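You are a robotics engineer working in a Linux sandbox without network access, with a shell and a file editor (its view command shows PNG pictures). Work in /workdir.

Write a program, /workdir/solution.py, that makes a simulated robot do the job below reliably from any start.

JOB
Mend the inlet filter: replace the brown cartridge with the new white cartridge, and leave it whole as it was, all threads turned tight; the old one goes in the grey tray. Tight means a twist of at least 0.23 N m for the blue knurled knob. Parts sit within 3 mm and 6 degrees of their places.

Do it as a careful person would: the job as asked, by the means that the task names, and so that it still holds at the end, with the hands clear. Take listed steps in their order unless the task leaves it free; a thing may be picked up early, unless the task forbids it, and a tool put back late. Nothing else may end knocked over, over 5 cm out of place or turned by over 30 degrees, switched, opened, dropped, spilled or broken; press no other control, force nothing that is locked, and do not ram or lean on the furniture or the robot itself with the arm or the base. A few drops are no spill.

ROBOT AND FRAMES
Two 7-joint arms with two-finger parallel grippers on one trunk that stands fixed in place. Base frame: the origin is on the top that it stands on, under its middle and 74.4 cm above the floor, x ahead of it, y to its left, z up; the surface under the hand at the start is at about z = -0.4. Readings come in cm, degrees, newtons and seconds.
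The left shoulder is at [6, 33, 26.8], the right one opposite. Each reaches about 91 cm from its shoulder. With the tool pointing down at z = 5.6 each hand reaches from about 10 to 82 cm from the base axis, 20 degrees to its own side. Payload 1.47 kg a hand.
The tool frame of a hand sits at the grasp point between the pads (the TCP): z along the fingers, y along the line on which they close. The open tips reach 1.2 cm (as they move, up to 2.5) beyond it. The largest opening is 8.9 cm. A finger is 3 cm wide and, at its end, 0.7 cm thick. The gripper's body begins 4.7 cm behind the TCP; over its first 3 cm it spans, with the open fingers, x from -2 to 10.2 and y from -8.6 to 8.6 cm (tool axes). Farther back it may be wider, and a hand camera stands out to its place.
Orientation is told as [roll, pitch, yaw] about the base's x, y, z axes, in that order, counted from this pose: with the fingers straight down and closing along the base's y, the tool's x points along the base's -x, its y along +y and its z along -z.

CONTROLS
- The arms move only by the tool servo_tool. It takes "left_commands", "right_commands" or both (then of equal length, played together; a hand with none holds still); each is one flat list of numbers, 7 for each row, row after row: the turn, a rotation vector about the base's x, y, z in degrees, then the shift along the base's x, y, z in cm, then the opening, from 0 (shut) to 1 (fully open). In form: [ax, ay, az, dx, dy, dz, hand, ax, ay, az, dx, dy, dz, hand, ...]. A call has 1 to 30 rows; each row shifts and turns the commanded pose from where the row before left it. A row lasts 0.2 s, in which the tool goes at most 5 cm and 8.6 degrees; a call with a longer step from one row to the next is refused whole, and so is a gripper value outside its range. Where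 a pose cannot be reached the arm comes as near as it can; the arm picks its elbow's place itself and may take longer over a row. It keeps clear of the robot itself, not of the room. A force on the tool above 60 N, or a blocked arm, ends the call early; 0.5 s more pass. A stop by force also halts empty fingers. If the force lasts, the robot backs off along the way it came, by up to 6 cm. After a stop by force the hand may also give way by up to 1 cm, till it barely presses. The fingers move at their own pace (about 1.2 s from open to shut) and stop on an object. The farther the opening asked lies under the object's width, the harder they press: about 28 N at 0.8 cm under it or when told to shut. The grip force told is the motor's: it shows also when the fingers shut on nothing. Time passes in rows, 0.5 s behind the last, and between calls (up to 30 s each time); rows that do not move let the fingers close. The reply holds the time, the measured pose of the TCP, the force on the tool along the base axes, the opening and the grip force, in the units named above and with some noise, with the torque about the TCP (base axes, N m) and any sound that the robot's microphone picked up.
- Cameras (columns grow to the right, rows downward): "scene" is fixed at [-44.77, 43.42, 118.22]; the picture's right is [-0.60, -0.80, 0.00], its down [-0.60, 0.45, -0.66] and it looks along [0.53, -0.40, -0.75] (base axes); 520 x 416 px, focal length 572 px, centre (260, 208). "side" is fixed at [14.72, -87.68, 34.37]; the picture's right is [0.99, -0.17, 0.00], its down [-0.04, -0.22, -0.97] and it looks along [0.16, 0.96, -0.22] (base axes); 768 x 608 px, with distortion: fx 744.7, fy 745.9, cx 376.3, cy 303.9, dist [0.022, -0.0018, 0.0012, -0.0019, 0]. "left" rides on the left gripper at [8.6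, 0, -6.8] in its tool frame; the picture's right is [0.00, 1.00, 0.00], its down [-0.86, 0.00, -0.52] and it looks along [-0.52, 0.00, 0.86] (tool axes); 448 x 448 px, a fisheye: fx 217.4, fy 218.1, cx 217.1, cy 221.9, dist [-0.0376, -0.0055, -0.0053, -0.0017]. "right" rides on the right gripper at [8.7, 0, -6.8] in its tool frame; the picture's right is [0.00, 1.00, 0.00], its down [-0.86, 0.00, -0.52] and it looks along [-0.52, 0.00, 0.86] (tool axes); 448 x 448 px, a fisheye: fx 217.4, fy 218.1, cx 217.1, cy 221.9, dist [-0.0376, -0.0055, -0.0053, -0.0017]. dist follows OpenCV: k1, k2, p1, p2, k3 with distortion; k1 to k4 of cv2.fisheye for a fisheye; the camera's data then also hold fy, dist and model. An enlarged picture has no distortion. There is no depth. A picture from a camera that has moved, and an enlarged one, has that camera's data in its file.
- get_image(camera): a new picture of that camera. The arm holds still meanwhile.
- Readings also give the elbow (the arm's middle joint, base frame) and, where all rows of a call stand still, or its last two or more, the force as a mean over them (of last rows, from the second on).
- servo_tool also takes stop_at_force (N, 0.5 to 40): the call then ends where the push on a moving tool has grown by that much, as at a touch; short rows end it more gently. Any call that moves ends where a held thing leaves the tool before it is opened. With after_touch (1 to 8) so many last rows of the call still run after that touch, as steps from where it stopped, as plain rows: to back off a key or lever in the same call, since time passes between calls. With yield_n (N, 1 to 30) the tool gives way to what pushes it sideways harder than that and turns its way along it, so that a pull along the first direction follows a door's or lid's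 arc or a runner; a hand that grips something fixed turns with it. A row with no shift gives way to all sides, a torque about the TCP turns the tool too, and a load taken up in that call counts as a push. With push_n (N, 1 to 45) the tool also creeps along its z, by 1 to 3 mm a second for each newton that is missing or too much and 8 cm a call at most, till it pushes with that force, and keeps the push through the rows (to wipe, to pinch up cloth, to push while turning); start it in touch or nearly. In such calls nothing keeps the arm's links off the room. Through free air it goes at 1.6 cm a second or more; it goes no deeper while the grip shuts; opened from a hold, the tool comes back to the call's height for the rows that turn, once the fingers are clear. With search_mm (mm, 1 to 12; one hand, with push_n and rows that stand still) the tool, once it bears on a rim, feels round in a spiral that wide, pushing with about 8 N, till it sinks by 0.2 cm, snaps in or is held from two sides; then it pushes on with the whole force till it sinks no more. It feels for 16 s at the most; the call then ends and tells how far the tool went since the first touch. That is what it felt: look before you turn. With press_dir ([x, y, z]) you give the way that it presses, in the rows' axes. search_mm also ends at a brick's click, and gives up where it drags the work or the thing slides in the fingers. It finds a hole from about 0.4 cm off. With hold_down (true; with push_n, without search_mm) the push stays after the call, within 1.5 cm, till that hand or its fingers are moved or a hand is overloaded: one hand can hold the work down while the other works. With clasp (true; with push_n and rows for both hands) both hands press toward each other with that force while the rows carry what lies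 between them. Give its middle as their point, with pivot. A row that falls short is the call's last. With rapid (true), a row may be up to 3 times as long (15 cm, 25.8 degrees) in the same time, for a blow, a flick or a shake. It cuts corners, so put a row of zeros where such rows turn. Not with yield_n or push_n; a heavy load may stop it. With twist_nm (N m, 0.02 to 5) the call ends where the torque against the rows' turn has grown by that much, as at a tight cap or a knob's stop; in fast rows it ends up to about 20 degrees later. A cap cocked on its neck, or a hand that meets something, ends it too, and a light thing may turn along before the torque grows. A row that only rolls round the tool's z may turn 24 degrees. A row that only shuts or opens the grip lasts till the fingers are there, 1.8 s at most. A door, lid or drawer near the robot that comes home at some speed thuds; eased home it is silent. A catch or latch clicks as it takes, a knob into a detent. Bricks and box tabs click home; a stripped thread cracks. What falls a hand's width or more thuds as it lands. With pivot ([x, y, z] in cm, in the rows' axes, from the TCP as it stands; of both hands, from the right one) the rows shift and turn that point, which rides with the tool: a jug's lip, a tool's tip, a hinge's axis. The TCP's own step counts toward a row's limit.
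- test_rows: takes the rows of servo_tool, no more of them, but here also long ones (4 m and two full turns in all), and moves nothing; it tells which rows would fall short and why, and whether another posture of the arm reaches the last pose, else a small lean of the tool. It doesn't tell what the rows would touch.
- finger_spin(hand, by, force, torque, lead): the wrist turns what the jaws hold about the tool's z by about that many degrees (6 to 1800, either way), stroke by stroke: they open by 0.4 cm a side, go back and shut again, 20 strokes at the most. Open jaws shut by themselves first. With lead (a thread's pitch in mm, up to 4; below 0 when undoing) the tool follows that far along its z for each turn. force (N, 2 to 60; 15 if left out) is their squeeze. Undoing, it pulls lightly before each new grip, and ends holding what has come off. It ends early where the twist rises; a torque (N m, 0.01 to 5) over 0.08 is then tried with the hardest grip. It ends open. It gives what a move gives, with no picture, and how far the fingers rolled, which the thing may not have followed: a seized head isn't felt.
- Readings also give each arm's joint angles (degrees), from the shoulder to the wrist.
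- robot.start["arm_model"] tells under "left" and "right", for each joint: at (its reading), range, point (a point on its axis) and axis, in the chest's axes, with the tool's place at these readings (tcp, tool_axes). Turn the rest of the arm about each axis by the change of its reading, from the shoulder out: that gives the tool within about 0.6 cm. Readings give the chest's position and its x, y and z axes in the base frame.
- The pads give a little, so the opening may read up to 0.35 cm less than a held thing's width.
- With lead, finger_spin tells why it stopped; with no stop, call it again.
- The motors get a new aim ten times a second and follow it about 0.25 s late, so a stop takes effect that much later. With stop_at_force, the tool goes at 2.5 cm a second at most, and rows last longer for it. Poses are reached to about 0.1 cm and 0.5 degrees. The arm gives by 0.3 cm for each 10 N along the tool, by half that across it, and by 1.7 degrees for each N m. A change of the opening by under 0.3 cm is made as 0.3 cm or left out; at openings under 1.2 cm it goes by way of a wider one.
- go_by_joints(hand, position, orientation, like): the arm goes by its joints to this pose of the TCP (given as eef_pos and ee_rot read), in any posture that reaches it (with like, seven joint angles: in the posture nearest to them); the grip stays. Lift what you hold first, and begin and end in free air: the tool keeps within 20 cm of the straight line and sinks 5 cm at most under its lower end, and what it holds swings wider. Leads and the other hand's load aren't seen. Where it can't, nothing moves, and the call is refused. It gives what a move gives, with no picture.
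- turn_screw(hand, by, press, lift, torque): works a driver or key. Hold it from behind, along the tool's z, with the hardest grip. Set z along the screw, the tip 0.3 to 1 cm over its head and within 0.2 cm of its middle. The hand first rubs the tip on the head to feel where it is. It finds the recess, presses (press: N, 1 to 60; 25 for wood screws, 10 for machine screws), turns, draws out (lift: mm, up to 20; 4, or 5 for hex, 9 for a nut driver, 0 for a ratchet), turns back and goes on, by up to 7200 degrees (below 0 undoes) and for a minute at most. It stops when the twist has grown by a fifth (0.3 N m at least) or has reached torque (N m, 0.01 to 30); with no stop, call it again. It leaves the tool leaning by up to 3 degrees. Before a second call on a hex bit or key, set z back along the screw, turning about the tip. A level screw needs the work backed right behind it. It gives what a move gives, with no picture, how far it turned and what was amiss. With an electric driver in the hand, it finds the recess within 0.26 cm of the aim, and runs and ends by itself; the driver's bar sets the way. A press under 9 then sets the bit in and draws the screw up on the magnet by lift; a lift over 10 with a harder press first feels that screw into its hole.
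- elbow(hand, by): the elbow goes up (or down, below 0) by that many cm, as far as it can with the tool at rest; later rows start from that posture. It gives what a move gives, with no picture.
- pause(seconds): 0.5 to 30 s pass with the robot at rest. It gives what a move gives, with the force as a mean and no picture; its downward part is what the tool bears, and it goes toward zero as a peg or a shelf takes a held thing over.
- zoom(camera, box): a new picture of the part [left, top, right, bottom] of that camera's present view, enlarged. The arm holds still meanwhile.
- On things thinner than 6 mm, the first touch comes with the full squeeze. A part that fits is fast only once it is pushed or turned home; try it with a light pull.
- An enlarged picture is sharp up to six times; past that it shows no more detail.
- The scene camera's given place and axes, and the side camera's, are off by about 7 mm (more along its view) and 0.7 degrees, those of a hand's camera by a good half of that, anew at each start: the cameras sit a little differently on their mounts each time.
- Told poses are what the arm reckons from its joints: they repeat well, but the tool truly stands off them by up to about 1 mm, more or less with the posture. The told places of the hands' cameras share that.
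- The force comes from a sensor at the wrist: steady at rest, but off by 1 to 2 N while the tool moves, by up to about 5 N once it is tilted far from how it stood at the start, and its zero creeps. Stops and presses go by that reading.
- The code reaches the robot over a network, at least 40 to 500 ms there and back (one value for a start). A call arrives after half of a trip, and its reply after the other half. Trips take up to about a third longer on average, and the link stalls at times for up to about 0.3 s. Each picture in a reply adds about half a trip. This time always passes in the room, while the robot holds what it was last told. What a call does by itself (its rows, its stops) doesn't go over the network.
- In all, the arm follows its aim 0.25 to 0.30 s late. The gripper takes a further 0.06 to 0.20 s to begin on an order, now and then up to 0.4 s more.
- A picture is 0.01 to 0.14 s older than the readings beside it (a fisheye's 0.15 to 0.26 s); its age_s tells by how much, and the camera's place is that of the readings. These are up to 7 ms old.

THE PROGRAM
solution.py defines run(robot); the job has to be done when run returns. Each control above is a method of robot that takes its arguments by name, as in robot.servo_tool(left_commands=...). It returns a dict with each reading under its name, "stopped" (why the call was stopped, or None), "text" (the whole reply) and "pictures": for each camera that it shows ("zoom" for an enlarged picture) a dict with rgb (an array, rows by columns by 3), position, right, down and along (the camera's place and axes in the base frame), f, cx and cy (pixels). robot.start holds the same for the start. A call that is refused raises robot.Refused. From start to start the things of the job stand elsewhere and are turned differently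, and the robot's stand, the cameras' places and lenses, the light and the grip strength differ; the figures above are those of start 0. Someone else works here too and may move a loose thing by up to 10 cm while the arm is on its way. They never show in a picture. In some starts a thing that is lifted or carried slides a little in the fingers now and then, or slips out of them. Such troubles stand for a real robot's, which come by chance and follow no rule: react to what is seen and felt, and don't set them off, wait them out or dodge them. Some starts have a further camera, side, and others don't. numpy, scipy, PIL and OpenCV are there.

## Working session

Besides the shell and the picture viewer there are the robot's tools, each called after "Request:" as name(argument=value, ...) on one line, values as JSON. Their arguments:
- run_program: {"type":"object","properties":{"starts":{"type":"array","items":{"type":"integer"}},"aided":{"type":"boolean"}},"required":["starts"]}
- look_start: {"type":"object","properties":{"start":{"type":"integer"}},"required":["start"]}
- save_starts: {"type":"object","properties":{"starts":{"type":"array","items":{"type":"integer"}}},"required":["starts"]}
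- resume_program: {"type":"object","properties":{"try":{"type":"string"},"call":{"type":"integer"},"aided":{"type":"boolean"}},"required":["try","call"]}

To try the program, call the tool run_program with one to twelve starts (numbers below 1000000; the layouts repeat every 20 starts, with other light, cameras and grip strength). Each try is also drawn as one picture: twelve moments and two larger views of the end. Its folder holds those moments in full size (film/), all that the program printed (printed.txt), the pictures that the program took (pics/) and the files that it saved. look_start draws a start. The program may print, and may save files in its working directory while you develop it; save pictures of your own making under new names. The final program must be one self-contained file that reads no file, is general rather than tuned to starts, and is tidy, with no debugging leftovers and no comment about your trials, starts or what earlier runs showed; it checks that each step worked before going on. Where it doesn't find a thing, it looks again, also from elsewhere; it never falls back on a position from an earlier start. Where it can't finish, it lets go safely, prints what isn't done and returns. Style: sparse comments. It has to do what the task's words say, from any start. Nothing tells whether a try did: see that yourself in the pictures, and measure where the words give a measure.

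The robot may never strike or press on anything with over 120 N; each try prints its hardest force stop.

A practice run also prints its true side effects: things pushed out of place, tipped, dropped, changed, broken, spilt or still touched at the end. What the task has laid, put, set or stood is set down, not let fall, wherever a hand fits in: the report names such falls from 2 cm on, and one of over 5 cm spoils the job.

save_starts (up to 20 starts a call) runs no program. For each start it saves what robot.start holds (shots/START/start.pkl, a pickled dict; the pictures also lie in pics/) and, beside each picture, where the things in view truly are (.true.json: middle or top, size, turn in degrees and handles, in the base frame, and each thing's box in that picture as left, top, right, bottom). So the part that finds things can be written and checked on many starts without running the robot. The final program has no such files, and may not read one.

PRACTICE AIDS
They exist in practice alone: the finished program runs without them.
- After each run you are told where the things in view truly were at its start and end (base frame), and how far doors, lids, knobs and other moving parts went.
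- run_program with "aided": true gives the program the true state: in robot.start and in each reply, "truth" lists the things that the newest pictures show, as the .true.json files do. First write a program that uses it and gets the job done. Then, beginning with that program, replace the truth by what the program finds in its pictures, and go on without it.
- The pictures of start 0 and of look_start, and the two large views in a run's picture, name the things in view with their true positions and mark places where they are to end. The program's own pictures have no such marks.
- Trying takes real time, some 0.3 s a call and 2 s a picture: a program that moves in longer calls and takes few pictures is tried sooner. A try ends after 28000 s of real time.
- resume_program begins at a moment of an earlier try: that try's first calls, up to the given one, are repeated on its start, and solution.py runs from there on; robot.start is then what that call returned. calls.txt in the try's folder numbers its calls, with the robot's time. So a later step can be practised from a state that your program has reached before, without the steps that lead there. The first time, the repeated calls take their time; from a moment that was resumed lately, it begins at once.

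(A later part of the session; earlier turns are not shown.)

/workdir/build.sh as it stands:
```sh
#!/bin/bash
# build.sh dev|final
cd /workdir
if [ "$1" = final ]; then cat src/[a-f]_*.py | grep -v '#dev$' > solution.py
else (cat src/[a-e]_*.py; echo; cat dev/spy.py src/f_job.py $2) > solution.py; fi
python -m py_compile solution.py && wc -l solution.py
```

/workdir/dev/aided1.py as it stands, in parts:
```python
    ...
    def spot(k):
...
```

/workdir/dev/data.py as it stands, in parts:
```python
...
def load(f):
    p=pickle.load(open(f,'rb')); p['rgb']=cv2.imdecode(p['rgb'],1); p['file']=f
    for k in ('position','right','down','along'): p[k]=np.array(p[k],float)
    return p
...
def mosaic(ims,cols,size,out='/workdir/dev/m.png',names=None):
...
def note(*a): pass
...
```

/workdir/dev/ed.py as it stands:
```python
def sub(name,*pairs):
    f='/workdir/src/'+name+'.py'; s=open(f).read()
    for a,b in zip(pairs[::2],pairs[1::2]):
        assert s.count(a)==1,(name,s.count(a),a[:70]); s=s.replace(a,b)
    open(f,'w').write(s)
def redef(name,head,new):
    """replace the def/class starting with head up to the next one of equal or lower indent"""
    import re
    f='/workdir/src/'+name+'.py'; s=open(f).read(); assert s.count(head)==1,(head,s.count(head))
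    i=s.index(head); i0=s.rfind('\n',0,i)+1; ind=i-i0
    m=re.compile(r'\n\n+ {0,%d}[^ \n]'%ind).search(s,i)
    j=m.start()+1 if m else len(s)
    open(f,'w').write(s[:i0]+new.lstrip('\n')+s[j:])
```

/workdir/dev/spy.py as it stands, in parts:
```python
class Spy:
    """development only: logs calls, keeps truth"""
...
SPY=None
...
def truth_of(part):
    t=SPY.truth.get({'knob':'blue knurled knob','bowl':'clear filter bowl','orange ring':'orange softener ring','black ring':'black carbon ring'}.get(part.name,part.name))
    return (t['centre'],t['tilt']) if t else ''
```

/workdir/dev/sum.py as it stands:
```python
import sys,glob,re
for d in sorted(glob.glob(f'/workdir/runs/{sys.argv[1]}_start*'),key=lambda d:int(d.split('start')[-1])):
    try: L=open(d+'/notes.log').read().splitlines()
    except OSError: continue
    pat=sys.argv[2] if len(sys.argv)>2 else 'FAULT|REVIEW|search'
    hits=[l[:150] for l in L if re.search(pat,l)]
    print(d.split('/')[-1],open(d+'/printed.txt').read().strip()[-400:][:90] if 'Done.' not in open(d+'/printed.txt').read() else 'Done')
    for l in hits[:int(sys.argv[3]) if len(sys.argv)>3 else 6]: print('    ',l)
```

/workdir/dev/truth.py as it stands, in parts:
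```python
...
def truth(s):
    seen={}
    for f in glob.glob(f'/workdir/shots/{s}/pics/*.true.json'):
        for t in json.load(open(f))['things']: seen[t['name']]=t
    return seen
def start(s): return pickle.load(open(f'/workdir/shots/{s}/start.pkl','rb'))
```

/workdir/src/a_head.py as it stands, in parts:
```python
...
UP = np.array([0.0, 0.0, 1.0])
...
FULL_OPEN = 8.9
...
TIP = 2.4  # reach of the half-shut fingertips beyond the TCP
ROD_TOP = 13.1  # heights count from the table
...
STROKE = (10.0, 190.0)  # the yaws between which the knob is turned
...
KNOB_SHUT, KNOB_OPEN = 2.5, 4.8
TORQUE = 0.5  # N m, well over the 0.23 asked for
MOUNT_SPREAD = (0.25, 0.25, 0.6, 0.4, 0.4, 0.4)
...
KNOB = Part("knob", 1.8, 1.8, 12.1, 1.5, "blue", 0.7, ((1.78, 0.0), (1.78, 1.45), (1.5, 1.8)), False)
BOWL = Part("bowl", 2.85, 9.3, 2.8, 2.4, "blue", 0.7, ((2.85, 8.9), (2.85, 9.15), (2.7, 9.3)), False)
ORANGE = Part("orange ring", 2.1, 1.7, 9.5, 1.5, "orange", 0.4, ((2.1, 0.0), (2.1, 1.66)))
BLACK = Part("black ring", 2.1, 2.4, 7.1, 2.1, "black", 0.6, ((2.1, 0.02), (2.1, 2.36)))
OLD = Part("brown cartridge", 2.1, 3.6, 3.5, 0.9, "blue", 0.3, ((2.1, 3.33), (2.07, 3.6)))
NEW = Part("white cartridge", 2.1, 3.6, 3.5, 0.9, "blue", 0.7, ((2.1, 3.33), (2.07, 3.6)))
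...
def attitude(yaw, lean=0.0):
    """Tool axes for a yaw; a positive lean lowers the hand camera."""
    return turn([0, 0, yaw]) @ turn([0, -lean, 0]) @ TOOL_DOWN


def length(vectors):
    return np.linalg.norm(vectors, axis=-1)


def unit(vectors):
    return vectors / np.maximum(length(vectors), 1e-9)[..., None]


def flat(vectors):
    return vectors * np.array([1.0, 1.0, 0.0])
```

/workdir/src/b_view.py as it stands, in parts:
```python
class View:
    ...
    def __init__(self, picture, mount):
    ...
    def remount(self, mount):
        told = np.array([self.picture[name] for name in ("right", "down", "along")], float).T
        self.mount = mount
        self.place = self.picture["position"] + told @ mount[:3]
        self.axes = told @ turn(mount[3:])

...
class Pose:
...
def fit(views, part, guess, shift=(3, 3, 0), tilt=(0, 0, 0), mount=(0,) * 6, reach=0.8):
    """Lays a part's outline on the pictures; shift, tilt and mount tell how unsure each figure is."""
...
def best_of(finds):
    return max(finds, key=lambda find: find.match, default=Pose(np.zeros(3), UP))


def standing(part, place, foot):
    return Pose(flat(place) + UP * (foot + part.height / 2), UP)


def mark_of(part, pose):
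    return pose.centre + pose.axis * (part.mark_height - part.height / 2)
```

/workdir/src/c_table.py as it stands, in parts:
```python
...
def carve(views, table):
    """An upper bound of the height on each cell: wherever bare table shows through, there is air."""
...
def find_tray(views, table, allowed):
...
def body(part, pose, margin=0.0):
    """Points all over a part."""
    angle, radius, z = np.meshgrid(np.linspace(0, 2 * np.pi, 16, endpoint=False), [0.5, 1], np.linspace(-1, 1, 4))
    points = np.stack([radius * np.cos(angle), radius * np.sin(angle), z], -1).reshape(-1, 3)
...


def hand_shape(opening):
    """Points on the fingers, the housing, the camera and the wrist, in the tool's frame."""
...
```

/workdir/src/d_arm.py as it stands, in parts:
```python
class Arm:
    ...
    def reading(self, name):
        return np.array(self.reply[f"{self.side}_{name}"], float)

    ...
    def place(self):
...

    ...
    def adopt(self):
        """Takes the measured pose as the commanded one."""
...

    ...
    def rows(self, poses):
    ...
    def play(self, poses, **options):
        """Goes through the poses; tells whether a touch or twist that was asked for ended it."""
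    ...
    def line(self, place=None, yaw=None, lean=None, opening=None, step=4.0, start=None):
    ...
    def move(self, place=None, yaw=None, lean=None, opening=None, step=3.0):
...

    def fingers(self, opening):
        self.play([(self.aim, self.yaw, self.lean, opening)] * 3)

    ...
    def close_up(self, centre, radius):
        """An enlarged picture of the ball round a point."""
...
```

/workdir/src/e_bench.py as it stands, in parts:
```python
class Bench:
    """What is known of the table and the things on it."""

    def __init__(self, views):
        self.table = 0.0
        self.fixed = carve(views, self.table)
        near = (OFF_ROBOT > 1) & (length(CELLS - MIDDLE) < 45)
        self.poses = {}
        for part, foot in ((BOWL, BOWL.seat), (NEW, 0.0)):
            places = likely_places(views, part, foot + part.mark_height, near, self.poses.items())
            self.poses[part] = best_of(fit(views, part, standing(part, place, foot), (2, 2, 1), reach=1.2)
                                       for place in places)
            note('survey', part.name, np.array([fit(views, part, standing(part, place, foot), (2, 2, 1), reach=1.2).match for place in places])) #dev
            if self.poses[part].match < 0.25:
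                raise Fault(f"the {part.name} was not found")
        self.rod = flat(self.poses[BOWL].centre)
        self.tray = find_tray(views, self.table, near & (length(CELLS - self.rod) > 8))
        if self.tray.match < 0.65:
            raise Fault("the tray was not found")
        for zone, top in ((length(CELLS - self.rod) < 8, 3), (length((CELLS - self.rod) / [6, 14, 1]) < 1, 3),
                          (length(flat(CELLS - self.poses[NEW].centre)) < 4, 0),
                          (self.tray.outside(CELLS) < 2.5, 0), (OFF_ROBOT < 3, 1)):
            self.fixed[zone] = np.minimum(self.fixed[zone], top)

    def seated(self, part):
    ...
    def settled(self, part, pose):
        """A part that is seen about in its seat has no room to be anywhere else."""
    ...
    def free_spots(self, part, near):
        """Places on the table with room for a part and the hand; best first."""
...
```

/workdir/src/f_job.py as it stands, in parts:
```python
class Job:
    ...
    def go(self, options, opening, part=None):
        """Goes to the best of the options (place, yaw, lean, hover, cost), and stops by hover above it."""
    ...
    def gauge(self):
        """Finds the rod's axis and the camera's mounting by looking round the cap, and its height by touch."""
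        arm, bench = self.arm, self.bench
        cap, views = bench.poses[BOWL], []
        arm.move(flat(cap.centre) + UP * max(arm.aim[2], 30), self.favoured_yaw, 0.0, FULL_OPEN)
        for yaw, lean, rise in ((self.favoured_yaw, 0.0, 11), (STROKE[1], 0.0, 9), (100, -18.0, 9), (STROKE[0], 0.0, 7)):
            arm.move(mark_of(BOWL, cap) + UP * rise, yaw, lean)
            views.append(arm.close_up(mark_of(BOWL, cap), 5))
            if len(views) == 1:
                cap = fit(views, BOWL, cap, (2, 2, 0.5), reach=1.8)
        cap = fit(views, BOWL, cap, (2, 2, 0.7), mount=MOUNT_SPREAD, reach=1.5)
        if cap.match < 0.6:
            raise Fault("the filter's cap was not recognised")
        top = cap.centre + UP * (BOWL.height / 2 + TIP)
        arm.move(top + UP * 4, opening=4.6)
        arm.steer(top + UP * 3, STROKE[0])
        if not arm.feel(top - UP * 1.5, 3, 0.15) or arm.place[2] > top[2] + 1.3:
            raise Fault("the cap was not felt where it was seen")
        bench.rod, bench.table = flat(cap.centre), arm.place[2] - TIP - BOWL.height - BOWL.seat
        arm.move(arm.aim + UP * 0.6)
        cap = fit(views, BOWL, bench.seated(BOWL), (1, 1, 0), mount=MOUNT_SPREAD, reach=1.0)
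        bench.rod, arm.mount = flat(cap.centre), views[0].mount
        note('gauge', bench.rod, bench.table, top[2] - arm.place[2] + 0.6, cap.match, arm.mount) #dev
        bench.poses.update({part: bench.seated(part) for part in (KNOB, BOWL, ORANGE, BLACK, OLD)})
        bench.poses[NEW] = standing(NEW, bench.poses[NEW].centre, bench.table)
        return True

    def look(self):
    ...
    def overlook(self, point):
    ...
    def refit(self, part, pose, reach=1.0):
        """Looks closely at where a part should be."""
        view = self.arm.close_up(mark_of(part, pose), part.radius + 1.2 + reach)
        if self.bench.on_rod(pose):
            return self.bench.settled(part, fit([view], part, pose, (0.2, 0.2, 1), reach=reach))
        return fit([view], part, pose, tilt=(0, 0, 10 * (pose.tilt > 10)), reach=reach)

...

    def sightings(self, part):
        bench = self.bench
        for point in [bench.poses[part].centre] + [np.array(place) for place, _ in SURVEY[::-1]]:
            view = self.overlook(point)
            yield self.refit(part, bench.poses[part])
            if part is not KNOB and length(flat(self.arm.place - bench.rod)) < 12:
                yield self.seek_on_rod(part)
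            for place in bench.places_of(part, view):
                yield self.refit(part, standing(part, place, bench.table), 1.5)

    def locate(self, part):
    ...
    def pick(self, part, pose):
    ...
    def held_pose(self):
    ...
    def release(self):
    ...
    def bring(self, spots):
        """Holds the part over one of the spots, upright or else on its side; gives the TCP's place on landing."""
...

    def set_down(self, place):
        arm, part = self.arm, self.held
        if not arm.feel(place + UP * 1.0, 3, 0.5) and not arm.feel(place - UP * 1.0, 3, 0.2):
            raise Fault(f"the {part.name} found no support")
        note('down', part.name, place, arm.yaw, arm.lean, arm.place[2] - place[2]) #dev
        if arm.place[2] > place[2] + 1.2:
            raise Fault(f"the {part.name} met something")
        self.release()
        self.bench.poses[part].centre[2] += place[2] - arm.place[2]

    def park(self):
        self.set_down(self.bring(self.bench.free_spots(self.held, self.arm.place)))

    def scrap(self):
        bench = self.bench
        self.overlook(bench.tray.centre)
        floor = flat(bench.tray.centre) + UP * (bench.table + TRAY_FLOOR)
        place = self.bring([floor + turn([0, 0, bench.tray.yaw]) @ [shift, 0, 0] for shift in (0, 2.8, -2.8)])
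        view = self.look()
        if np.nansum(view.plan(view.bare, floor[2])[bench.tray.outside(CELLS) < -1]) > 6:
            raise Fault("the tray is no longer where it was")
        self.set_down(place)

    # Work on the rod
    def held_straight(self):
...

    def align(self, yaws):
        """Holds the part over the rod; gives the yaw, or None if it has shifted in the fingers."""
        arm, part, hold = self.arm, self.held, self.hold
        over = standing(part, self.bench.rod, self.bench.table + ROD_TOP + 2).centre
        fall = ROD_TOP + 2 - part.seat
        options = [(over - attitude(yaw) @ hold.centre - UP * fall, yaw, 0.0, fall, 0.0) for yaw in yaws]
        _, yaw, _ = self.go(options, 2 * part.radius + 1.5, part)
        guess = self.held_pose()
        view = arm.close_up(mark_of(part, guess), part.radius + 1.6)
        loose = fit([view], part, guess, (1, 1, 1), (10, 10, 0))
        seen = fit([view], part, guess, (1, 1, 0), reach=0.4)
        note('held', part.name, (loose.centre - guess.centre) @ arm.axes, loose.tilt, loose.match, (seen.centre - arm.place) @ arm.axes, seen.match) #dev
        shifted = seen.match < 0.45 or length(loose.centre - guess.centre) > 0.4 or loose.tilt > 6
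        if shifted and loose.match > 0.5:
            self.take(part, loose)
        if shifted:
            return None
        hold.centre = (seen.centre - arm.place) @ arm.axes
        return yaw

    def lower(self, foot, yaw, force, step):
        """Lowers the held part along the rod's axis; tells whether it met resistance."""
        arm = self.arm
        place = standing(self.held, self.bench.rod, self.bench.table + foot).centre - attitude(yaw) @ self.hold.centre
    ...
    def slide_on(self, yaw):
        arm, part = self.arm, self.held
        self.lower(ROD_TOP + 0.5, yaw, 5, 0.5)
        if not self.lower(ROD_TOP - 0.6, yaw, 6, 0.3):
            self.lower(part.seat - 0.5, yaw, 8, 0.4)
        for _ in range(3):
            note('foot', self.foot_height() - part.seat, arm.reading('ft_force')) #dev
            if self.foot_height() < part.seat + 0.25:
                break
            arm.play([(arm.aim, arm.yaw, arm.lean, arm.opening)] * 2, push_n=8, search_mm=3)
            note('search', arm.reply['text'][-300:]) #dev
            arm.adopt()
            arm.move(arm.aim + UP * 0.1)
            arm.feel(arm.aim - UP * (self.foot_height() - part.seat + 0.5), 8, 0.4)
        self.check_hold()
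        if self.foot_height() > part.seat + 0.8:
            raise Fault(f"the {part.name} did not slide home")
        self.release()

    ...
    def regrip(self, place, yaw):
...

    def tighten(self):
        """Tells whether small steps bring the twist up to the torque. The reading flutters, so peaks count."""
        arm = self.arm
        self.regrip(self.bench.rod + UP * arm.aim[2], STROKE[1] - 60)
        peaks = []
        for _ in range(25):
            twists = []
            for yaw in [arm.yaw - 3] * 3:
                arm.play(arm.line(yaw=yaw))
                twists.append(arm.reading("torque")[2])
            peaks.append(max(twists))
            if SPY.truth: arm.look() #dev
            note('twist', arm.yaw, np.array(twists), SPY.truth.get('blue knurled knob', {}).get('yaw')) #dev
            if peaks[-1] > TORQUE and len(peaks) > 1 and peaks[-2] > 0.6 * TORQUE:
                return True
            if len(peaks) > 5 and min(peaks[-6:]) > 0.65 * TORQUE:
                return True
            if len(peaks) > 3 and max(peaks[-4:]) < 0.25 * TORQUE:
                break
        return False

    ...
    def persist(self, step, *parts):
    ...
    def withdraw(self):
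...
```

```bash
cd /workdir && grep -A12 '^516 twist' runs/021_start113/notes.log | cut -c1-80; for s in 3 17 101 102 107 109 112 113 116 118 119; do n=$(grep -m1 twist runs/021_start$s/notes.log | cut -d' ' -f1); echo -n "$s: "; grep "^$((n-1)) " runs/021_start$s/calls.log | sed 's/.* F /F /' | cut -c1-70; done; sed -n '390,412p' runs/021_start113/calls.log | cut -c1-170; grep -B3 -A12 '^182 held' runs/021_start3/notes.log | cut -c1-130;  grep -A22 '^253 held' runs/021_start101/notes.log | cut -c1-130
```

```text
516 twist 118.0 [0.14 0.1  0.06] 10.0
520 twist 115.0 [0.21 0.25 0.16] 10.0
524 twist 112.0 [0.42 0.36 0.34] 10.0
528 twist 109.0 [0.55 0.39 0.24] 10.0
528 tight after 13 109.0
532 knob top -0.03
533 STEP check the tray
537 sighting brown cartridge [34.93  1.94  1.96] 0.0 1.0 ([35.0, 1.9, 2.0], 0)
3: F [0.2, 0.4, 0.1] T [-0.16, 0.19, -0.23] w 3.55 26.3 E [-10.  44.  49.
17: F [0.3, 0.1, 1.2] T [-0.18, 0.35, -0.13] w 3.52 25.7 E [-2. 34. 56.] J
101: F [2.0, 1.3, 0.8] T [0.2, -0.48, 0.21] w 3.52 25.7 E [-3. 38. 55.] J7 
102: F [2.0, 3.7, 1.4] T [0.01, 0.02, 0.25] w 3.55 26.2 E [-6. 50. 48.] J7 
107: F [-0.4, -1.2, -1.5] T [0.11, 0.15, -0.02] w 3.6 27.5 E [-11.  46.  47
109: F [-1.8, 0.1, 2.3] T [0.21, -0.4, 0.27] w 3.6 27.5 E [-7. 41. 52.] J7 
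112: F [-1.0, 1.1, 4.1] T [0.23, -0.31, 0.07] w 3.56 27.7 E [27. 47. 43.] J
113: F [-2.8, -2.1, -0.2] T [-0.21, 0.2, 0.02] w 3.57 26.1 E [12. 58. 42.] 
116: F [3.4, 1.4, 0.4] T [-0.12, 0.05, 0.24] w 3.56 25.7 E [-5. 59. 38.] J7
118: F [1.3, 2.1, 0.3] T [0.5, -0.37, 0.28] w 3.61 27.6 E [ 2. 46. 53.] J7 
119: F [-0.3, -0.6, -0.2] T [0.04, -0.2, 0.25] w 3.56 27.9 E [18. 46. 51.] 
390 servo_tool 30 0.12 t 767.9 [19.5, 16.09, 14.54] [-0.2, -0.1, 9.9] F [-2.9, -8.2, -0.3] T [0.15, 0.12, -0.04] w 3.53 25.4 E [22. 58. 31.] J7 -67.5  
391 servo_tool 13 t 772.2 [19.56, 16.23, 14.66] [0.0, -0.1, -170.1] F [0.1, 0.4, -0.6] T [-0.06, 0.02, -0.01] w 4.83 0.1 E [ 6. 56. 46.] J7 86.1  
392 servo_tool 3 t 774.2 [19.72, 16.16, 14.67] [0.2, -0.1, -170.1] F [0.3, -2.8, -0.4] T [-0.13, -0.02, -0.01] w 3.53 24.9 E [ 6. 56. 46.] J7 86.0  
393 servo_tool 30 0.12 t 775.7 [19.72, 16.14, 14.67] [0.3, 0.0, -176.6] F [0.4, 0.6, -0.5] T [-0.43, -0.03, -0.12] w 3.53 25.3 E [ 6. 56. 45.] J7 80.2 stopped in row 4 (l
394 servo_tool 9 t 778.3 [19.6, 16.22, 14.62] [0.1, 0.1, 130.2] F [0.4, 0.4, -0.4] T [-0.06, 0.06, -0.01] w 4.83 0.0 E [12. 58. 42.] J7 35.9  
395 servo_tool 3 t 780.3 [19.56, 16.14, 14.75] [0.2, 0.1, 129.7] F [-2.6, -1.9, 0.0] T [-0.08, 0.08, -0.03] w 3.57 26.8 E [12. 58. 42.] J7 35.6  
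396 servo_tool 1 t 781.3 [19.58, 16.1, 14.75] [0.0, 0.0, 127.4] F [-3.3, -1.7, -0.1] T [-0.25, 0.13, 0.12] w 3.57 26.1 E [12. 58. 42.] J7 33.6  
397 servo_tool 1 t 782.3 [19.59, 16.09, 14.75] [0.0, 0.0, 127.3] F [-3.2, -2.2, 0.2] T [-0.1, 0.12, -0.03] w 3.57 25.8 E [12. 58. 42.] J7 33.5  
398 servo_tool 1 t 783.3 [19.59, 16.09, 14.75] [0.0, -0.1, 127.2] F [-2.8, -2.1, -0.2] T [-0.21, 0.2, 0.02] w 3.57 26.1 E [12. 58. 42.] J7 33.5  
399 get_image {'camera': 'left'} 
400 servo_tool 1 t 784.7 [19.57, 16.11, 14.75] [0.2, 0.0, 124.2] F [-2.2, -2.5, -0.4] T [-0.03, -0.01, 0.14] w 3.57 25.4 E [12. 58. 42.] J7 30.7  
401 servo_tool 1 t 785.7 [19.57, 16.11, 14.75] [0.2, 0.0, 124.0] F [-1.9, -2.5, -0.6] T [-0.08, 0.09, 0.15] w 3.57 25.4 E [12. 58. 42.] J7 30.6  
402 servo_tool 1 t 786.7 [19.57, 16.11, 14.75] [0.2, 0.0, 123.9] F [-2.0, -3.0, -0.5] T [0.0, -0.01, 0.1] w 3.57 25.8 E [12. 58. 42.] J7 30.5  
403 get_image {'camera': 'left'} 
404 servo_tool 1 t 788.1 [19.56, 16.13, 14.74] [0.1, -0.1, 121.3] F [-3.8, -0.8, 0.4] T [-0.01, 0.08, 0.22] w 3.57 25.5 E [12. 58. 42.] J7 28.3  
405 servo_tool 1 t 789.1 [19.56, 16.13, 14.74] [0.1, -0.1, 121.2] F [-3.8, -0.6, 0.9] T [-0.04, 0.14, 0.18] w 3.57 24.6 E [12. 58. 42.] J7 28.1  
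406 servo_tool 1 t 790.1 [19.56, 16.13, 14.74] [0.1, -0.2, 121.1] F [-3.3, -0.3, 0.2] T [-0.16, 0.2, 0.16] w 3.57 24.7 E [12. 58. 42.] J7 28.0  
407 get_image {'camera': 'left'} 
408 servo_tool 1 t 791.5 [19.58, 16.12, 14.74] [0.3, -0.2, 118.6] F [-4.2, -1.7, 0.1] T [-0.06, 0.01, 0.31] w 3.53 24.9 E [13. 58. 41.] J7 26.1  
409 servo_tool 1 t 792.5 [19.58, 16.11, 14.74] [0.3, -0.2, 118.4] F [-4.0, -1.6, 0.1] T [-0.08, 0.12, 0.05] w 3.53 24.4 E [13. 58. 41.] J7 26.0  
410 servo_tool 1 t 793.5 [19.58, 16.11, 14.74] [0.3, -0.2, 118.3] F [-4.1, -2.0, 0.4] T [0.09, 0.03, -0.03] w 3.53 24.6 E [13. 58. 41.] J7 25.9  
411 get_image {'camera': 'left'} 
412 servo_tool 1 t 794.9 [19.57, 16.12, 14.74] [0.1, -0.1, 115.8] F [-2.0, -3.5, -0.3] T [-0.1, 0.16, 0.43] w 3.53 25.0 E [13. 58. 41.] J7 23.8  
168 STEP put on the white cartridge
172 sighting white cartridge [36.59 10.76  1.53] 0.0 1.0 ([36.5, 10.7, 1.6], 0)
175 hover white cartridge 90.0 0.0 [-0.07 -0.07  0.  ] 1.0
182 held white cartridge [-0.2   0.03  0.52] 1.17 1.0 [0.26 0.15 3.22] 0.5
184 FAULT put_on ['white cartridge'] the part left the fingers
189 REVIEW white cartridge [24.97 -0.99  6.46] [26.95  1.56  1.53] 1.0 ([26.8, 1.5, 1.6], 0)
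190 sighting white cartridge [26.81  1.57  1.53] 0.0 1.0 ([26.8, 1.5, 1.6], 0)
193 hover white cartridge 90.0 0.0 [-0.05 -0.04  0.  ] 1.0
200 held white cartridge [0.   0.05 0.04] 0.96 0.99 [0.07 0.06 3.25] 1.0
206 foot -0.03 [-0.3 -0.2  0.7]
211 sighting white cartridge [19.22 14.96  5.03] 0.0 0.89 ([19.2, 15.0, 5.1], 0)
211 STEP put on the black ring
215 sighting black ring [27.21 31.06  0.93] 0.0 0.91 ([27.1, 31.1, 1.0], 0)
218 hover black ring 60.0 0.0 [-0.16 -0.01  0.  ] 0.99
225 held black ring [-0.01  0.05 -0.01] 0.43 0.89 [0.02 0.05 1.46] 0.91
231 foot 0.01 [ 0.4 -0.3  0.5]
253 held orange ring [ 0.36  0.13 -0.34] 4.82 0.72 [ 0.02 -0.07  1.7 ] 0.85
257 down orange ring [27.78 -1.87  1.95] 150.0 4.52 0.21
262 sighting orange ring [27.54 -1.89  0.56] 0.0 1.0 ([27.6, -1.8, 0.3], 0)
265 hover orange ring 150.0 0.0 [0.26 0.04 0.  ] 0.75
272 held orange ring [-0.11 -0.06  0.3 ] 0.77 0.84 [0.24 0.07 1.72] 0.61
278 foot 2.39 [ 2.4 -3.6  0.8]
279 FAULT put_on ['orange ring'] stopped in row 2 (left hand): it sank and bears again, or is held from two sides; the commanded p
284 held orange ring [-0.39 -0.13  0.34] 1.49 0.9 [0.23 0.07 1.72] 0.6
288 down orange ring [27.86 -2.04  2.39] 15.0 0.0 -0.11
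293 sighting orange ring [27.95 -1.86  0.34] 0.0 1.0 ([28.0, -2.0, 0.3], 0)
296 hover orange ring 15.0 0.0 [ 0.03 -0.17  0.  ] 1.0
303 held orange ring [-0.07 -0.08  0.1 ] 1.71 0.95 [-0.05 -0.07  1.72] 0.94
309 foot 0.05 [-0.1 -1.   1. ]
314 sighting orange ring [19.2   5.74  9.79] 0.0 1.0 ([19.2, 5.8, 9.8], 0)
314 STEP put on the bowl
318 sighting bowl [27.97 16.05  4.09] 0.0 1.0 ([28.1, 16.0, 4.1], 0)
321 hover bowl 90.0 0.0 [ 0.12 -0.05  0.  ] 1.0
328 held bowl [ 0.   -0.01  0.01] 0.95 0.95 [ 0.04 -0.08  4.59] 0.95
334 foot -0.01 [-0.2 -0.8  1.1]
339 sighting bowl [19.2   5.74  6.89] 0.0 1.0 ([19.2, 5.8, 6.9], 0)
339 STEP screw the knob tight
343 sighting knob [30.82  6.01  0.35] 0.0 0.96 ([31.0, 5.9, 0.4], 0)
346 hover knob 135.0 0.0 [ 0.22 -0.09  0.  ] 0.99
```

```bash
cd /workdir && python dev/sum.py 021 'hover brown|sighting brown|survey' 20 | cut -c1-120; cd dev; cat > t_held.py <<'EOF'
from data import *
import re
ims=[];names=[]
for s in (119,118,116,3,105,107):
    n=int([l for l in open(f'/workdir/runs/021_start{s}/notes.log') if 'hover brown' in l][0].split()[0])
    p=load(f'/workdir/runs/021_start{s}/p{n:03d}_zoom.pkl'); ims.append(p['rgb']); names.append(f'{s}')
mosaic(ims,3,330,names=names)
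EOF
python t_held.py
```

```text
021_start3 Done
     12 survey bowl [0.82]
     12 survey white cartridge [0.88 0.3  0.28 0.27 0.14]
     148 sighting brown cartridge [19.22 14.96  5.03] 0.0 0.88 ([19.2, 14.9, 5.1], 0)
     151 hover brown cartridge 90.0 0.0 [0. 0. 0.] 0.84
     168 sighting brown cartridge [ 25.01 -17.09   1.95] 0.0 1.0 ([25.0, -17.1, 2.0], 0)
     366 sighting brown cartridge [ 25.03 -17.05   1.95] 0.0 1.0 ([25.0, -17.1, 2.0], 0)
021_start17 Done
     12 survey bowl [0.73]
     12 survey white cartridge [0.71 0.3 ]
     158 sighting brown cartridge [24.74  5.87  4.77] 0.0 0.88 ([24.8, 5.9, 4.8], 0)
     161 hover brown cartridge 90.0 0.0 [0. 0. 0.] 0.85
     178 sighting brown cartridge [ 23.01 -18.09   1.71] 0.0 1.0 ([23.0, -18.0, 1.7], 0)
     534 sighting brown cartridge [ 23.02 -18.08   1.71] 0.0 1.0 ([23.0, -18.0, 1.7], 0)
021_start101 Done
     12 survey bowl [0.8  0.09]
     12 survey white cartridge [0.75 0.29 0.2  0.21 0.16 0.14]
     157 sighting brown cartridge [19.2   5.74  4.74] 0.0 0.9 ([19.2, 5.8, 4.8], 0)
     160 hover brown cartridge 90.0 0.0 [0. 0. 0.] 0.85
     177 sighting brown cartridge [ 30.82 -16.94   1.65] 0.0 1.0 ([30.9, -17.0, 1.7], 0)
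     419 sighting brown cartridge [ 30.85 -16.9    1.65] 0.0 1.0 ([30.9, -17.0, 1.7], 0)
021_start102 Done
     12 survey bowl [0.7  0.15]
     12 survey white cartridge [0.73]
     143 sighting brown cartridge [15.47 14.55  4.73] 0.0 0.88 ([15.5, 14.6, 4.8], 0)
     146 hover brown cartridge 90.0 0.0 [0. 0. 0.] 0.82
     163 sighting brown cartridge [ 19.93 -16.96   1.65] 0.0 1.0 ([20.0, -17.0, 1.7], 0)
     390 sighting brown cartridge [ 19.9  -16.94   1.65] 0.0 1.0 ([20.0, -17.0, 1.7], 0)
021_start105 Stopped, as it did not hold. Not done: screw the knob tight; check the tray.
     12 survey bowl [0.64 0.1 ]
     12 survey white cartridge [0.68 0.21 0.15 0.19 0.18]
     158 sighting brown cartridge [24.32 18.38  5.04] 0.0 0.89 ([24.4, 18.4, 5.1], 0)
     161 hover brown cartridge 90.0 0.0 [0. 0. 0.] 0.82
     178 sighting brown cartridge [ 23.98 -13.95   1.96] 0.0 1.0 ([24.1, -14.0, 2.0], 0)
021_start107 Done
     12 survey bowl [0.49 0.08]
     12 survey white cartridge [0.6  0.11]
     153 sighting brown cartridge [18.77 17.09  4.5 ] 0.0 0.89 ([18.8, 17.1, 4.6], 0)
     156 hover brown cartridge 90.0 0.0 [0. 0. 0.] 0.86
     173 sighting brown cartridge [ 17.11 -15.14   1.42] 0.0 1.0 ([17.1, -15.0, 1.5], 0)
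     365 sighting brown cartridge [ 17.08 -15.13   1.42] 0.0 1.0 ([17.1, -15.0, 1.5], 0)
021_start109 Done
     12 survey bowl [0.67 0.09]
     12 survey white cartridge [0.91 0.23]
     153 sighting brown cartridge [22.33 13.43  4.88] 0.0 0.89 ([22.3, 13.4, 5.0], 0)
     156 hover brown cartridge 90.0 0.0 [0. 0. 0.] 0.79
     173 sighting brown cartridge [ 25.08 -19.02   1.79] 0.0 1.0 ([25.1, -19.0, 1.9], 0)
     365 sighting brown cartridge [ 25.08 -19.01   1.79] 0.0 1.0 ([25.1, -19.0, 1.9], 0)
021_start112 Done
     12 survey bowl [0.69]
     12 survey white cartridge [0.89 0.38]
     153 sighting brown cartridge [21.92  4.74  4.31] 0.0 0.89 ([21.9, 4.7, 4.4], 0)
     156 hover brown cartridge 90.0 0.0 [0. 0. 0.] 0.84
     173 sighting brown cartridge [ 22.02 -17.03   1.22] 0.0 1.0 ([22.0, -17.0, 1.3], 0)
     373 sighting brown cartridge [ 22.01 -17.02   1.22] 0.0 1.0 ([22.0, -17.0, 1.3], 0)
021_start113 Done
     12 survey bowl [0.66 0.1 ]
     12 survey white cartridge [0.7  0.3  0.29 0.1  0.27]
     158 sighting brown cartridge [19.62 16.2   5.04] 0.0 0.88 ([19.6, 16.1, 5.1], 0)
     161 hover brown cartridge 90.0 0.0 [0. 0. 0.] 0.82
     178 sighting brown cartridge [35.07  2.11  1.96] 0.0 0.97 ([35.0, 1.9, 2.0], 0)
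     537 sighting brown cartridge [34.93  1.94  1.96] 0.0 1.0 ([35.0, 1.9, 2.0], 0)
021_start116 Done
     12 survey bowl [0.74 0.08 0.08]
     12 survey white cartridge [0.82]
     143 sighting brown cartridge [21.93 25.32  4.55] 0.0 0.89 ([21.9, 25.3, 4.6], 0)
     146 hover brown cartridge 90.0 0.0 [0. 0. 0.] 0.85
     163 sighting brown cartridge [22.92 -6.92  1.47] 0.0 1.0 ([23.0, -7.0, 1.5], 0)
     430 sighting brown cartridge [22.93 -6.91  1.47] 0.0 1.0 ([23.0, -7.0, 1.5], 0)
021_start118 Done
     12 survey bowl [0.9]
     12 survey white cartridge [1.   0.25]
     143 sighting brown cartridge [22.9  12.05  4.38] 0.0 0.89 ([22.9, 12.1, 4.4], 0)
     146 hover brown cartridge 90.0 0.0 [0. 0. 0.] 0.82
     163 sighting brown cartridge [ 21.97 -13.16   1.29] 0.0 1.0 ([22.0, -13.0, 1.3], 0)
     509 sighting brown cartridge [ 21.99 -13.16   1.29] 0.0 1.0 ([22.0, -13.0, 1.3], 0)
021_start119 Done
     12 survey bowl [0.59]
     12 survey white cartridge [0.42 0.24 0.12 0.15 0.14]
     163 sighting brown cartridge [23.12  5.98  4.28] 0.0 0.89 ([23.1, 6.0, 4.3], 0)
     166 hover brown cartridge 90.0 0.0 [-0.15 -0.45  0.81] 0.5
     173 sighting brown cartridge [23.12  5.98  4.28] 0.0 0.89 ([23.1, 6.0, 4.3], 0)
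     176 hover brown cartridge 135.0 0.0 [0. 0. 0.] 0.84
     193 sighting brown cartridge [ 22.89 -26.14   1.19] 0.0 1.0 ([22.9, -26.1, 1.2], 0)
     461 sighting brown cartridge [ 22.92 -26.1    1.19] 0.0 1.0 ([22.9, -26.1, 1.2], 0)
```

View /workdir/dev/m.png

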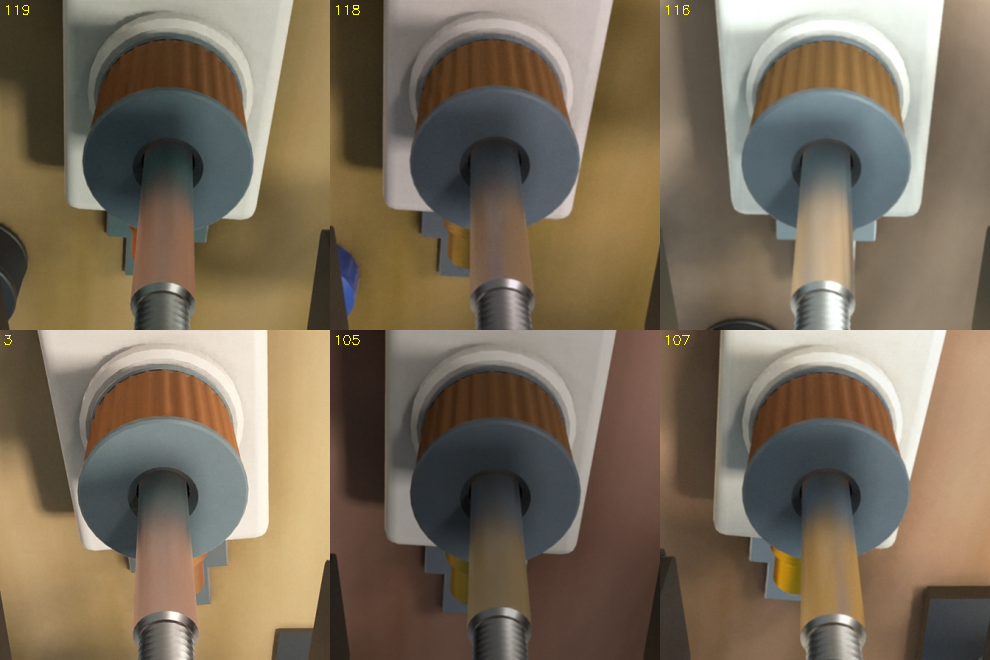

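```bash
cd /workdir/dev && cat > e1.py <<'EOF'
from ed import *
sub('d_arm','''    def fingers(self, opening):''','''    def wiggle(self):
        """Feels round for the way in, under a light push."""
        self.reply = self.robot.servo_tool(**self.rows(self.line() * 2), push_n=8, search_mm=3)
        self.adopt()

    def fingers(self, opening):''')
sub('e_bench','''    def __init__(self, views):
        self.table = 0.0
        self.fixed = carve(views, self.table)''','''    def __init__(self, views, table):
        self.views, self.table = views, table
        self.fixed = carve(views, table)''',
'((BOWL, BOWL.seat), (NEW, 0.0))','((BOWL, table + BOWL.seat), (NEW, table))',
'find_tray(views, self.table, near','find_tray(views, table, near')
sub('f_job','''        bench.rod, bench.table = flat(cap.centre), arm.place[2] - TIP - BOWL.height - BOWL.seat
        arm.move(arm.aim + UP * 0.6)
        cap = fit(views, BOWL, bench.seated(BOWL), (1, 1, 0), mount=MOUNT_SPREAD, reach=1.0)
        bench.rod, arm.mount = flat(cap.centre), views[0].mount
''','''        table = arm.place[2] - TIP - BOWL.height - BOWL.seat
        arm.move(arm.aim + UP * 0.6)
        cap = fit(views, BOWL, standing(BOWL, cap.centre, table + BOWL.seat), (1, 1, 0), mount=MOUNT_SPREAD, reach=1.0)
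        arm.mount = views[0].mount
        for view in bench.views:
            view.remount(arm.mount)
        bench = self.bench = Bench(bench.views, table)
        bench.rod = flat(cap.centre)
''',
'''            arm.play([(arm.aim, arm.yaw, arm.lean, arm.opening)] * 2, push_n=8, search_mm=3)
            note('search', arm.reply['text'][-300:]) #dev
            arm.adopt()
''','''            arm.wiggle()
            note('search', arm.reply['stopped']) #dev
''',
'''            return self.bench.settled(part, fit([view], part, pose, (0.2, 0.2, 1), reach=reach))
''','''            return self.bench.settled(part, best_of(fit([view], part, pose, (0.2, 0.2, 1), reach=span)
                                                    for span in (0.25, reach)))
''',
'''        self.bench.poses[part].centre[2] += place[2] - arm.place[2]
''','''        pose = self.bench.poses[part]
        pose.centre[2] = spot[2] + rest_height(part, pose.axis)
''',
'def set_down(self, place):','def set_down(self, place, spot):',
'''        self.set_down(self.bring(self.bench.free_spots(self.held, self.arm.place)))''',
'''        spots = self.bench.free_spots(self.held, self.arm.place)
        self.set_down(self.bring(spots), spots[0])''',
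'self.set_down(place)\n','self.set_down(place, floor)\n')
sub('b_view','def mark_of(','''def rest_height(part, axis):
    return part.radius * length(flat(axis)) + part.height / 2 * abs(axis[2])


def mark_of(''')
redef('f_job','def align(self, yaws):','''
    def align(self, yaws):
        """Holds the part over the rod; gives the yaw, or None if it has turned in the fingers."""
        arm, part = self.arm, self.held
        seat = self.bench.seated(part).centre
        fall = ROD_TOP + 2 - part.seat
        aside = np.array([3.8 if part is KNOB else 0, 0, 0])  # or the cap would lie behind it, blue on blue
        options = [(seat - attitude(yaw) @ (self.hold.centre + aside), yaw, 0.0, fall, 0.0) for yaw in yaws]
        _, yaw, _ = self.go(options, 2 * part.radius + 1.5, part)
        guess = self.held_pose()
        view = arm.close_up(mark_of(part, guess), part.radius + 2)
        seen = fit([view], part, guess, (1, 1, 0), reach=0.4)
        loose = best_of(fit([view], part, guess, (1, 1, 1), (10, 10, 0), reach=reach) for reach in (0.8, 1.5))
        note('held', part.name, (loose.centre - guess.centre) @ arm.axes, loose.tilt, loose.match, (seen.centre - arm.place) @ arm.axes, seen.match, truth_of(part)) #dev
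        seen = loose if loose.match > seen.match + 0.15 else seen
        if seen.match < 0.5:
            return None
        self.hold = Pose((seen.centre - arm.place) @ arm.axes, seen.axis @ arm.axes)
        if not self.held_straight():
            return None
        arm.move(seat + UP * fall - attitude(yaw) @ self.hold.centre, step=1.5)
        return yaw
''')
redef('f_job','def tighten(self):','''
    def tighten(self):
        """Tells whether small steps bring the twist up to the torque, or as near to it as the pads allow."""
        arm = self.arm
        self.regrip(self.bench.rod + UP * arm.aim[2], STROKE[1] - 40)
        twists = []
        for step in range(36):
            twists.append([arm.twist(yaw) for yaw in [arm.yaw - 3] * 3])  # the reading flutters
            if SPY.truth: arm.look() #dev
            note('twist', arm.yaw, np.array(twists[-1]), SPY.truth.get('blue knurled knob', {}).get('yaw')) #dev
            peaks, means = np.max(twists, 1), np.mean(twists, 1)
            if means.max() > max(2 * TORQUE - 0.01 * step, 1.15 * TORQUE) or np.sum(peaks > 2.2 * TORQUE) > 1:
                return True
            if step > 6 and peaks[-8:].max() < 0.55 * TORQUE:
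                break
        return False
''')
sub('d_arm','''    def fingers(self, opening):''','''    def twist(self, yaw):
        self.play(self.line(yaw=yaw))
        return self.reading("torque")[2]

    def fingers(self, opening):''')
sub('a_head','TORQUE = 0.5  # N m, well over the 0.23 asked for','TORQUE = 0.23  # N m')
EOF
python e1.py && cd .. && ./build.sh dev && cd dev && python -c "
from data import *
p=load('/workdir/runs/021_start105/p292_zoom.pkl')
for t in p['truth'].values(): print(t)
"
```

```text
1110 solution.py
{'name': 'white cartridge', 'centre': [24.4, 18.5, 5.1], 'size': [4.2, 4.2, 3.6], 'yaw': 75.0, 'tilt': 0, 'foot_top_z': [3.3, 6.9]}
{'name': 'black carbon ring', 'centre': [24.4, 18.4, 8.1], 'size': [4.2, 4.2, 2.4], 'yaw': -109.0, 'tilt': 0, 'foot_top_z': [6.9, 9.3]}
{'name': 'orange softener ring', 'centre': [24.4, 18.4, 10.2], 'size': [4.2, 4.2, 1.7], 'yaw': -109.0, 'tilt': 0, 'foot_top_z': [9.3, 11.0]}
{'name': 'clear filter bowl', 'centre': [24.4, 18.4, 7.3], 'size': [5.7, 5.7, 9.3], 'yaw': -94.0, 'tilt': 0, 'foot_top_z': [2.6, 11.9]}
{'name': 'blue knurled knob', 'centre': [24.4, 18.4, 15.9], 'size': [3.6, 3.6, 1.8], 'yaw': 62.0, 'tilt': 0, 'foot_top_z': [14.9, 16.8]}
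{'name': 'brown cartridge', 'centre': [24.1, -14.0, 2.0], 'size': [4.2, 4.2, 3.6], 'yaw': -94.0, 'tilt': 0, 'foot_top_z': [0.2, 3.8]}
{'name': 'scrap', 'top': [24.2, -13.7, 0.2], 'size': [14.4, 11.4], 'yaw': -94.0}
{'name': 'leaflet', 'centre': [49.3, 12.7, 13.1], 'size': [42.0, 19.3, 26.5], 'yaw': -97.0, 'tilt': 0, 'foot_top_z': [-0.2, 26.3]}
{'name': 'grey tray', 'centre': [24.2, -13.7, 1.3], 'size': [15.0, 12.0, 3.0], 'yaw': -94.0, 'tilt': 0, 'foot_top_z': [-0.2, 2.8]}
```

```bash
cd /workdir/dev && cat > e2.py <<'EOF'
from ed import *
sub('f_job','''    def sightings(self, part):''','''    def circle(self, point, radius):
        """Close-ups of a point from three sides."""
        views = []
        for heading in (200, 100, 0):
            options = [(point + attitude(yaw) @ [back, 0, -rise], yaw, 0.0, 0.0,
                        abs((yaw - heading + 180) % 360 - 180) / 8 + rise / 2 - back)
                       for yaw in range(0, 360, 20) for back in (3, -3) for rise in (9, 14)]
            self.go(options, FULL_OPEN)
            views.append(self.arm.close_up(point, radius))
        return views

    def sightings(self, part):''')
EOF
python e2.py; cat > drops.py <<'EOF'


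def run(robot):
    robot = Spy(robot)
    job = Job(robot); arm = job.arm
    rng = np.random.default_rng(int(abs(robot.start['left_eef_pos'][0]) * 1000))
    for step in (job.prepare, job.survey, job.gauge): job.persist(step)
    bench = job.bench
    for part in (KNOB, BOWL, ORANGE, BLACK, OLD, NEW):
      try:
        job.pick(part, job.locate(part))
        high = rng.random() < 0.35 and part is not BOWL
        spot = bench.free_spots(part, bench.rod + rng.normal(0, 6, 3))[0]
        if high:
            spot = bench.rod + unit(flat(spot - bench.rod)) * rng.uniform(3, 6) + UP * bench.table
        lean = 0.0 if high else rng.choice([-55., -70., -85.])
        shape = np.vstack([hand_shape(2 * part.radius), body(part, job.hold)])
        drop = -(shape @ attitude(0, lean).T)[:, 2].min() + (14.5 if high else rng.uniform(1.5, 4))
        job.go([(spot - flat(attitude(yaw, lean) @ job.hold.centre) + UP * drop, yaw, lean, 0.0, rng.uniform(0, 3)) for yaw in range(0, 360, 15)], 2 * part.radius + 1.5, part)
        job.release()
        robot.pause(seconds=3)
        job.overlook(spot)
        c = np.array(truth_of(part)[0]); note('DROP', part.name, high, lean, spot, truth_of(part))
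        bench.poses[part] = Pose(c, UP)
        job.overlook(c)
        note('OVER', part.name, truth_of(part))
        job.circle(c + flat(rng.normal(0, 0.7, 3)), 8.5 if part is BOWL else 5.5)
        note('CIRCLE', part.name, truth_of(part))
      except Fault as f:
        note('FAULT', part.name, f)
        if job.held: job.park()
    job.withdraw()
EOF
cd .. && ./build.sh dev dev/drops.py
```

```text
1153 solution.py
```

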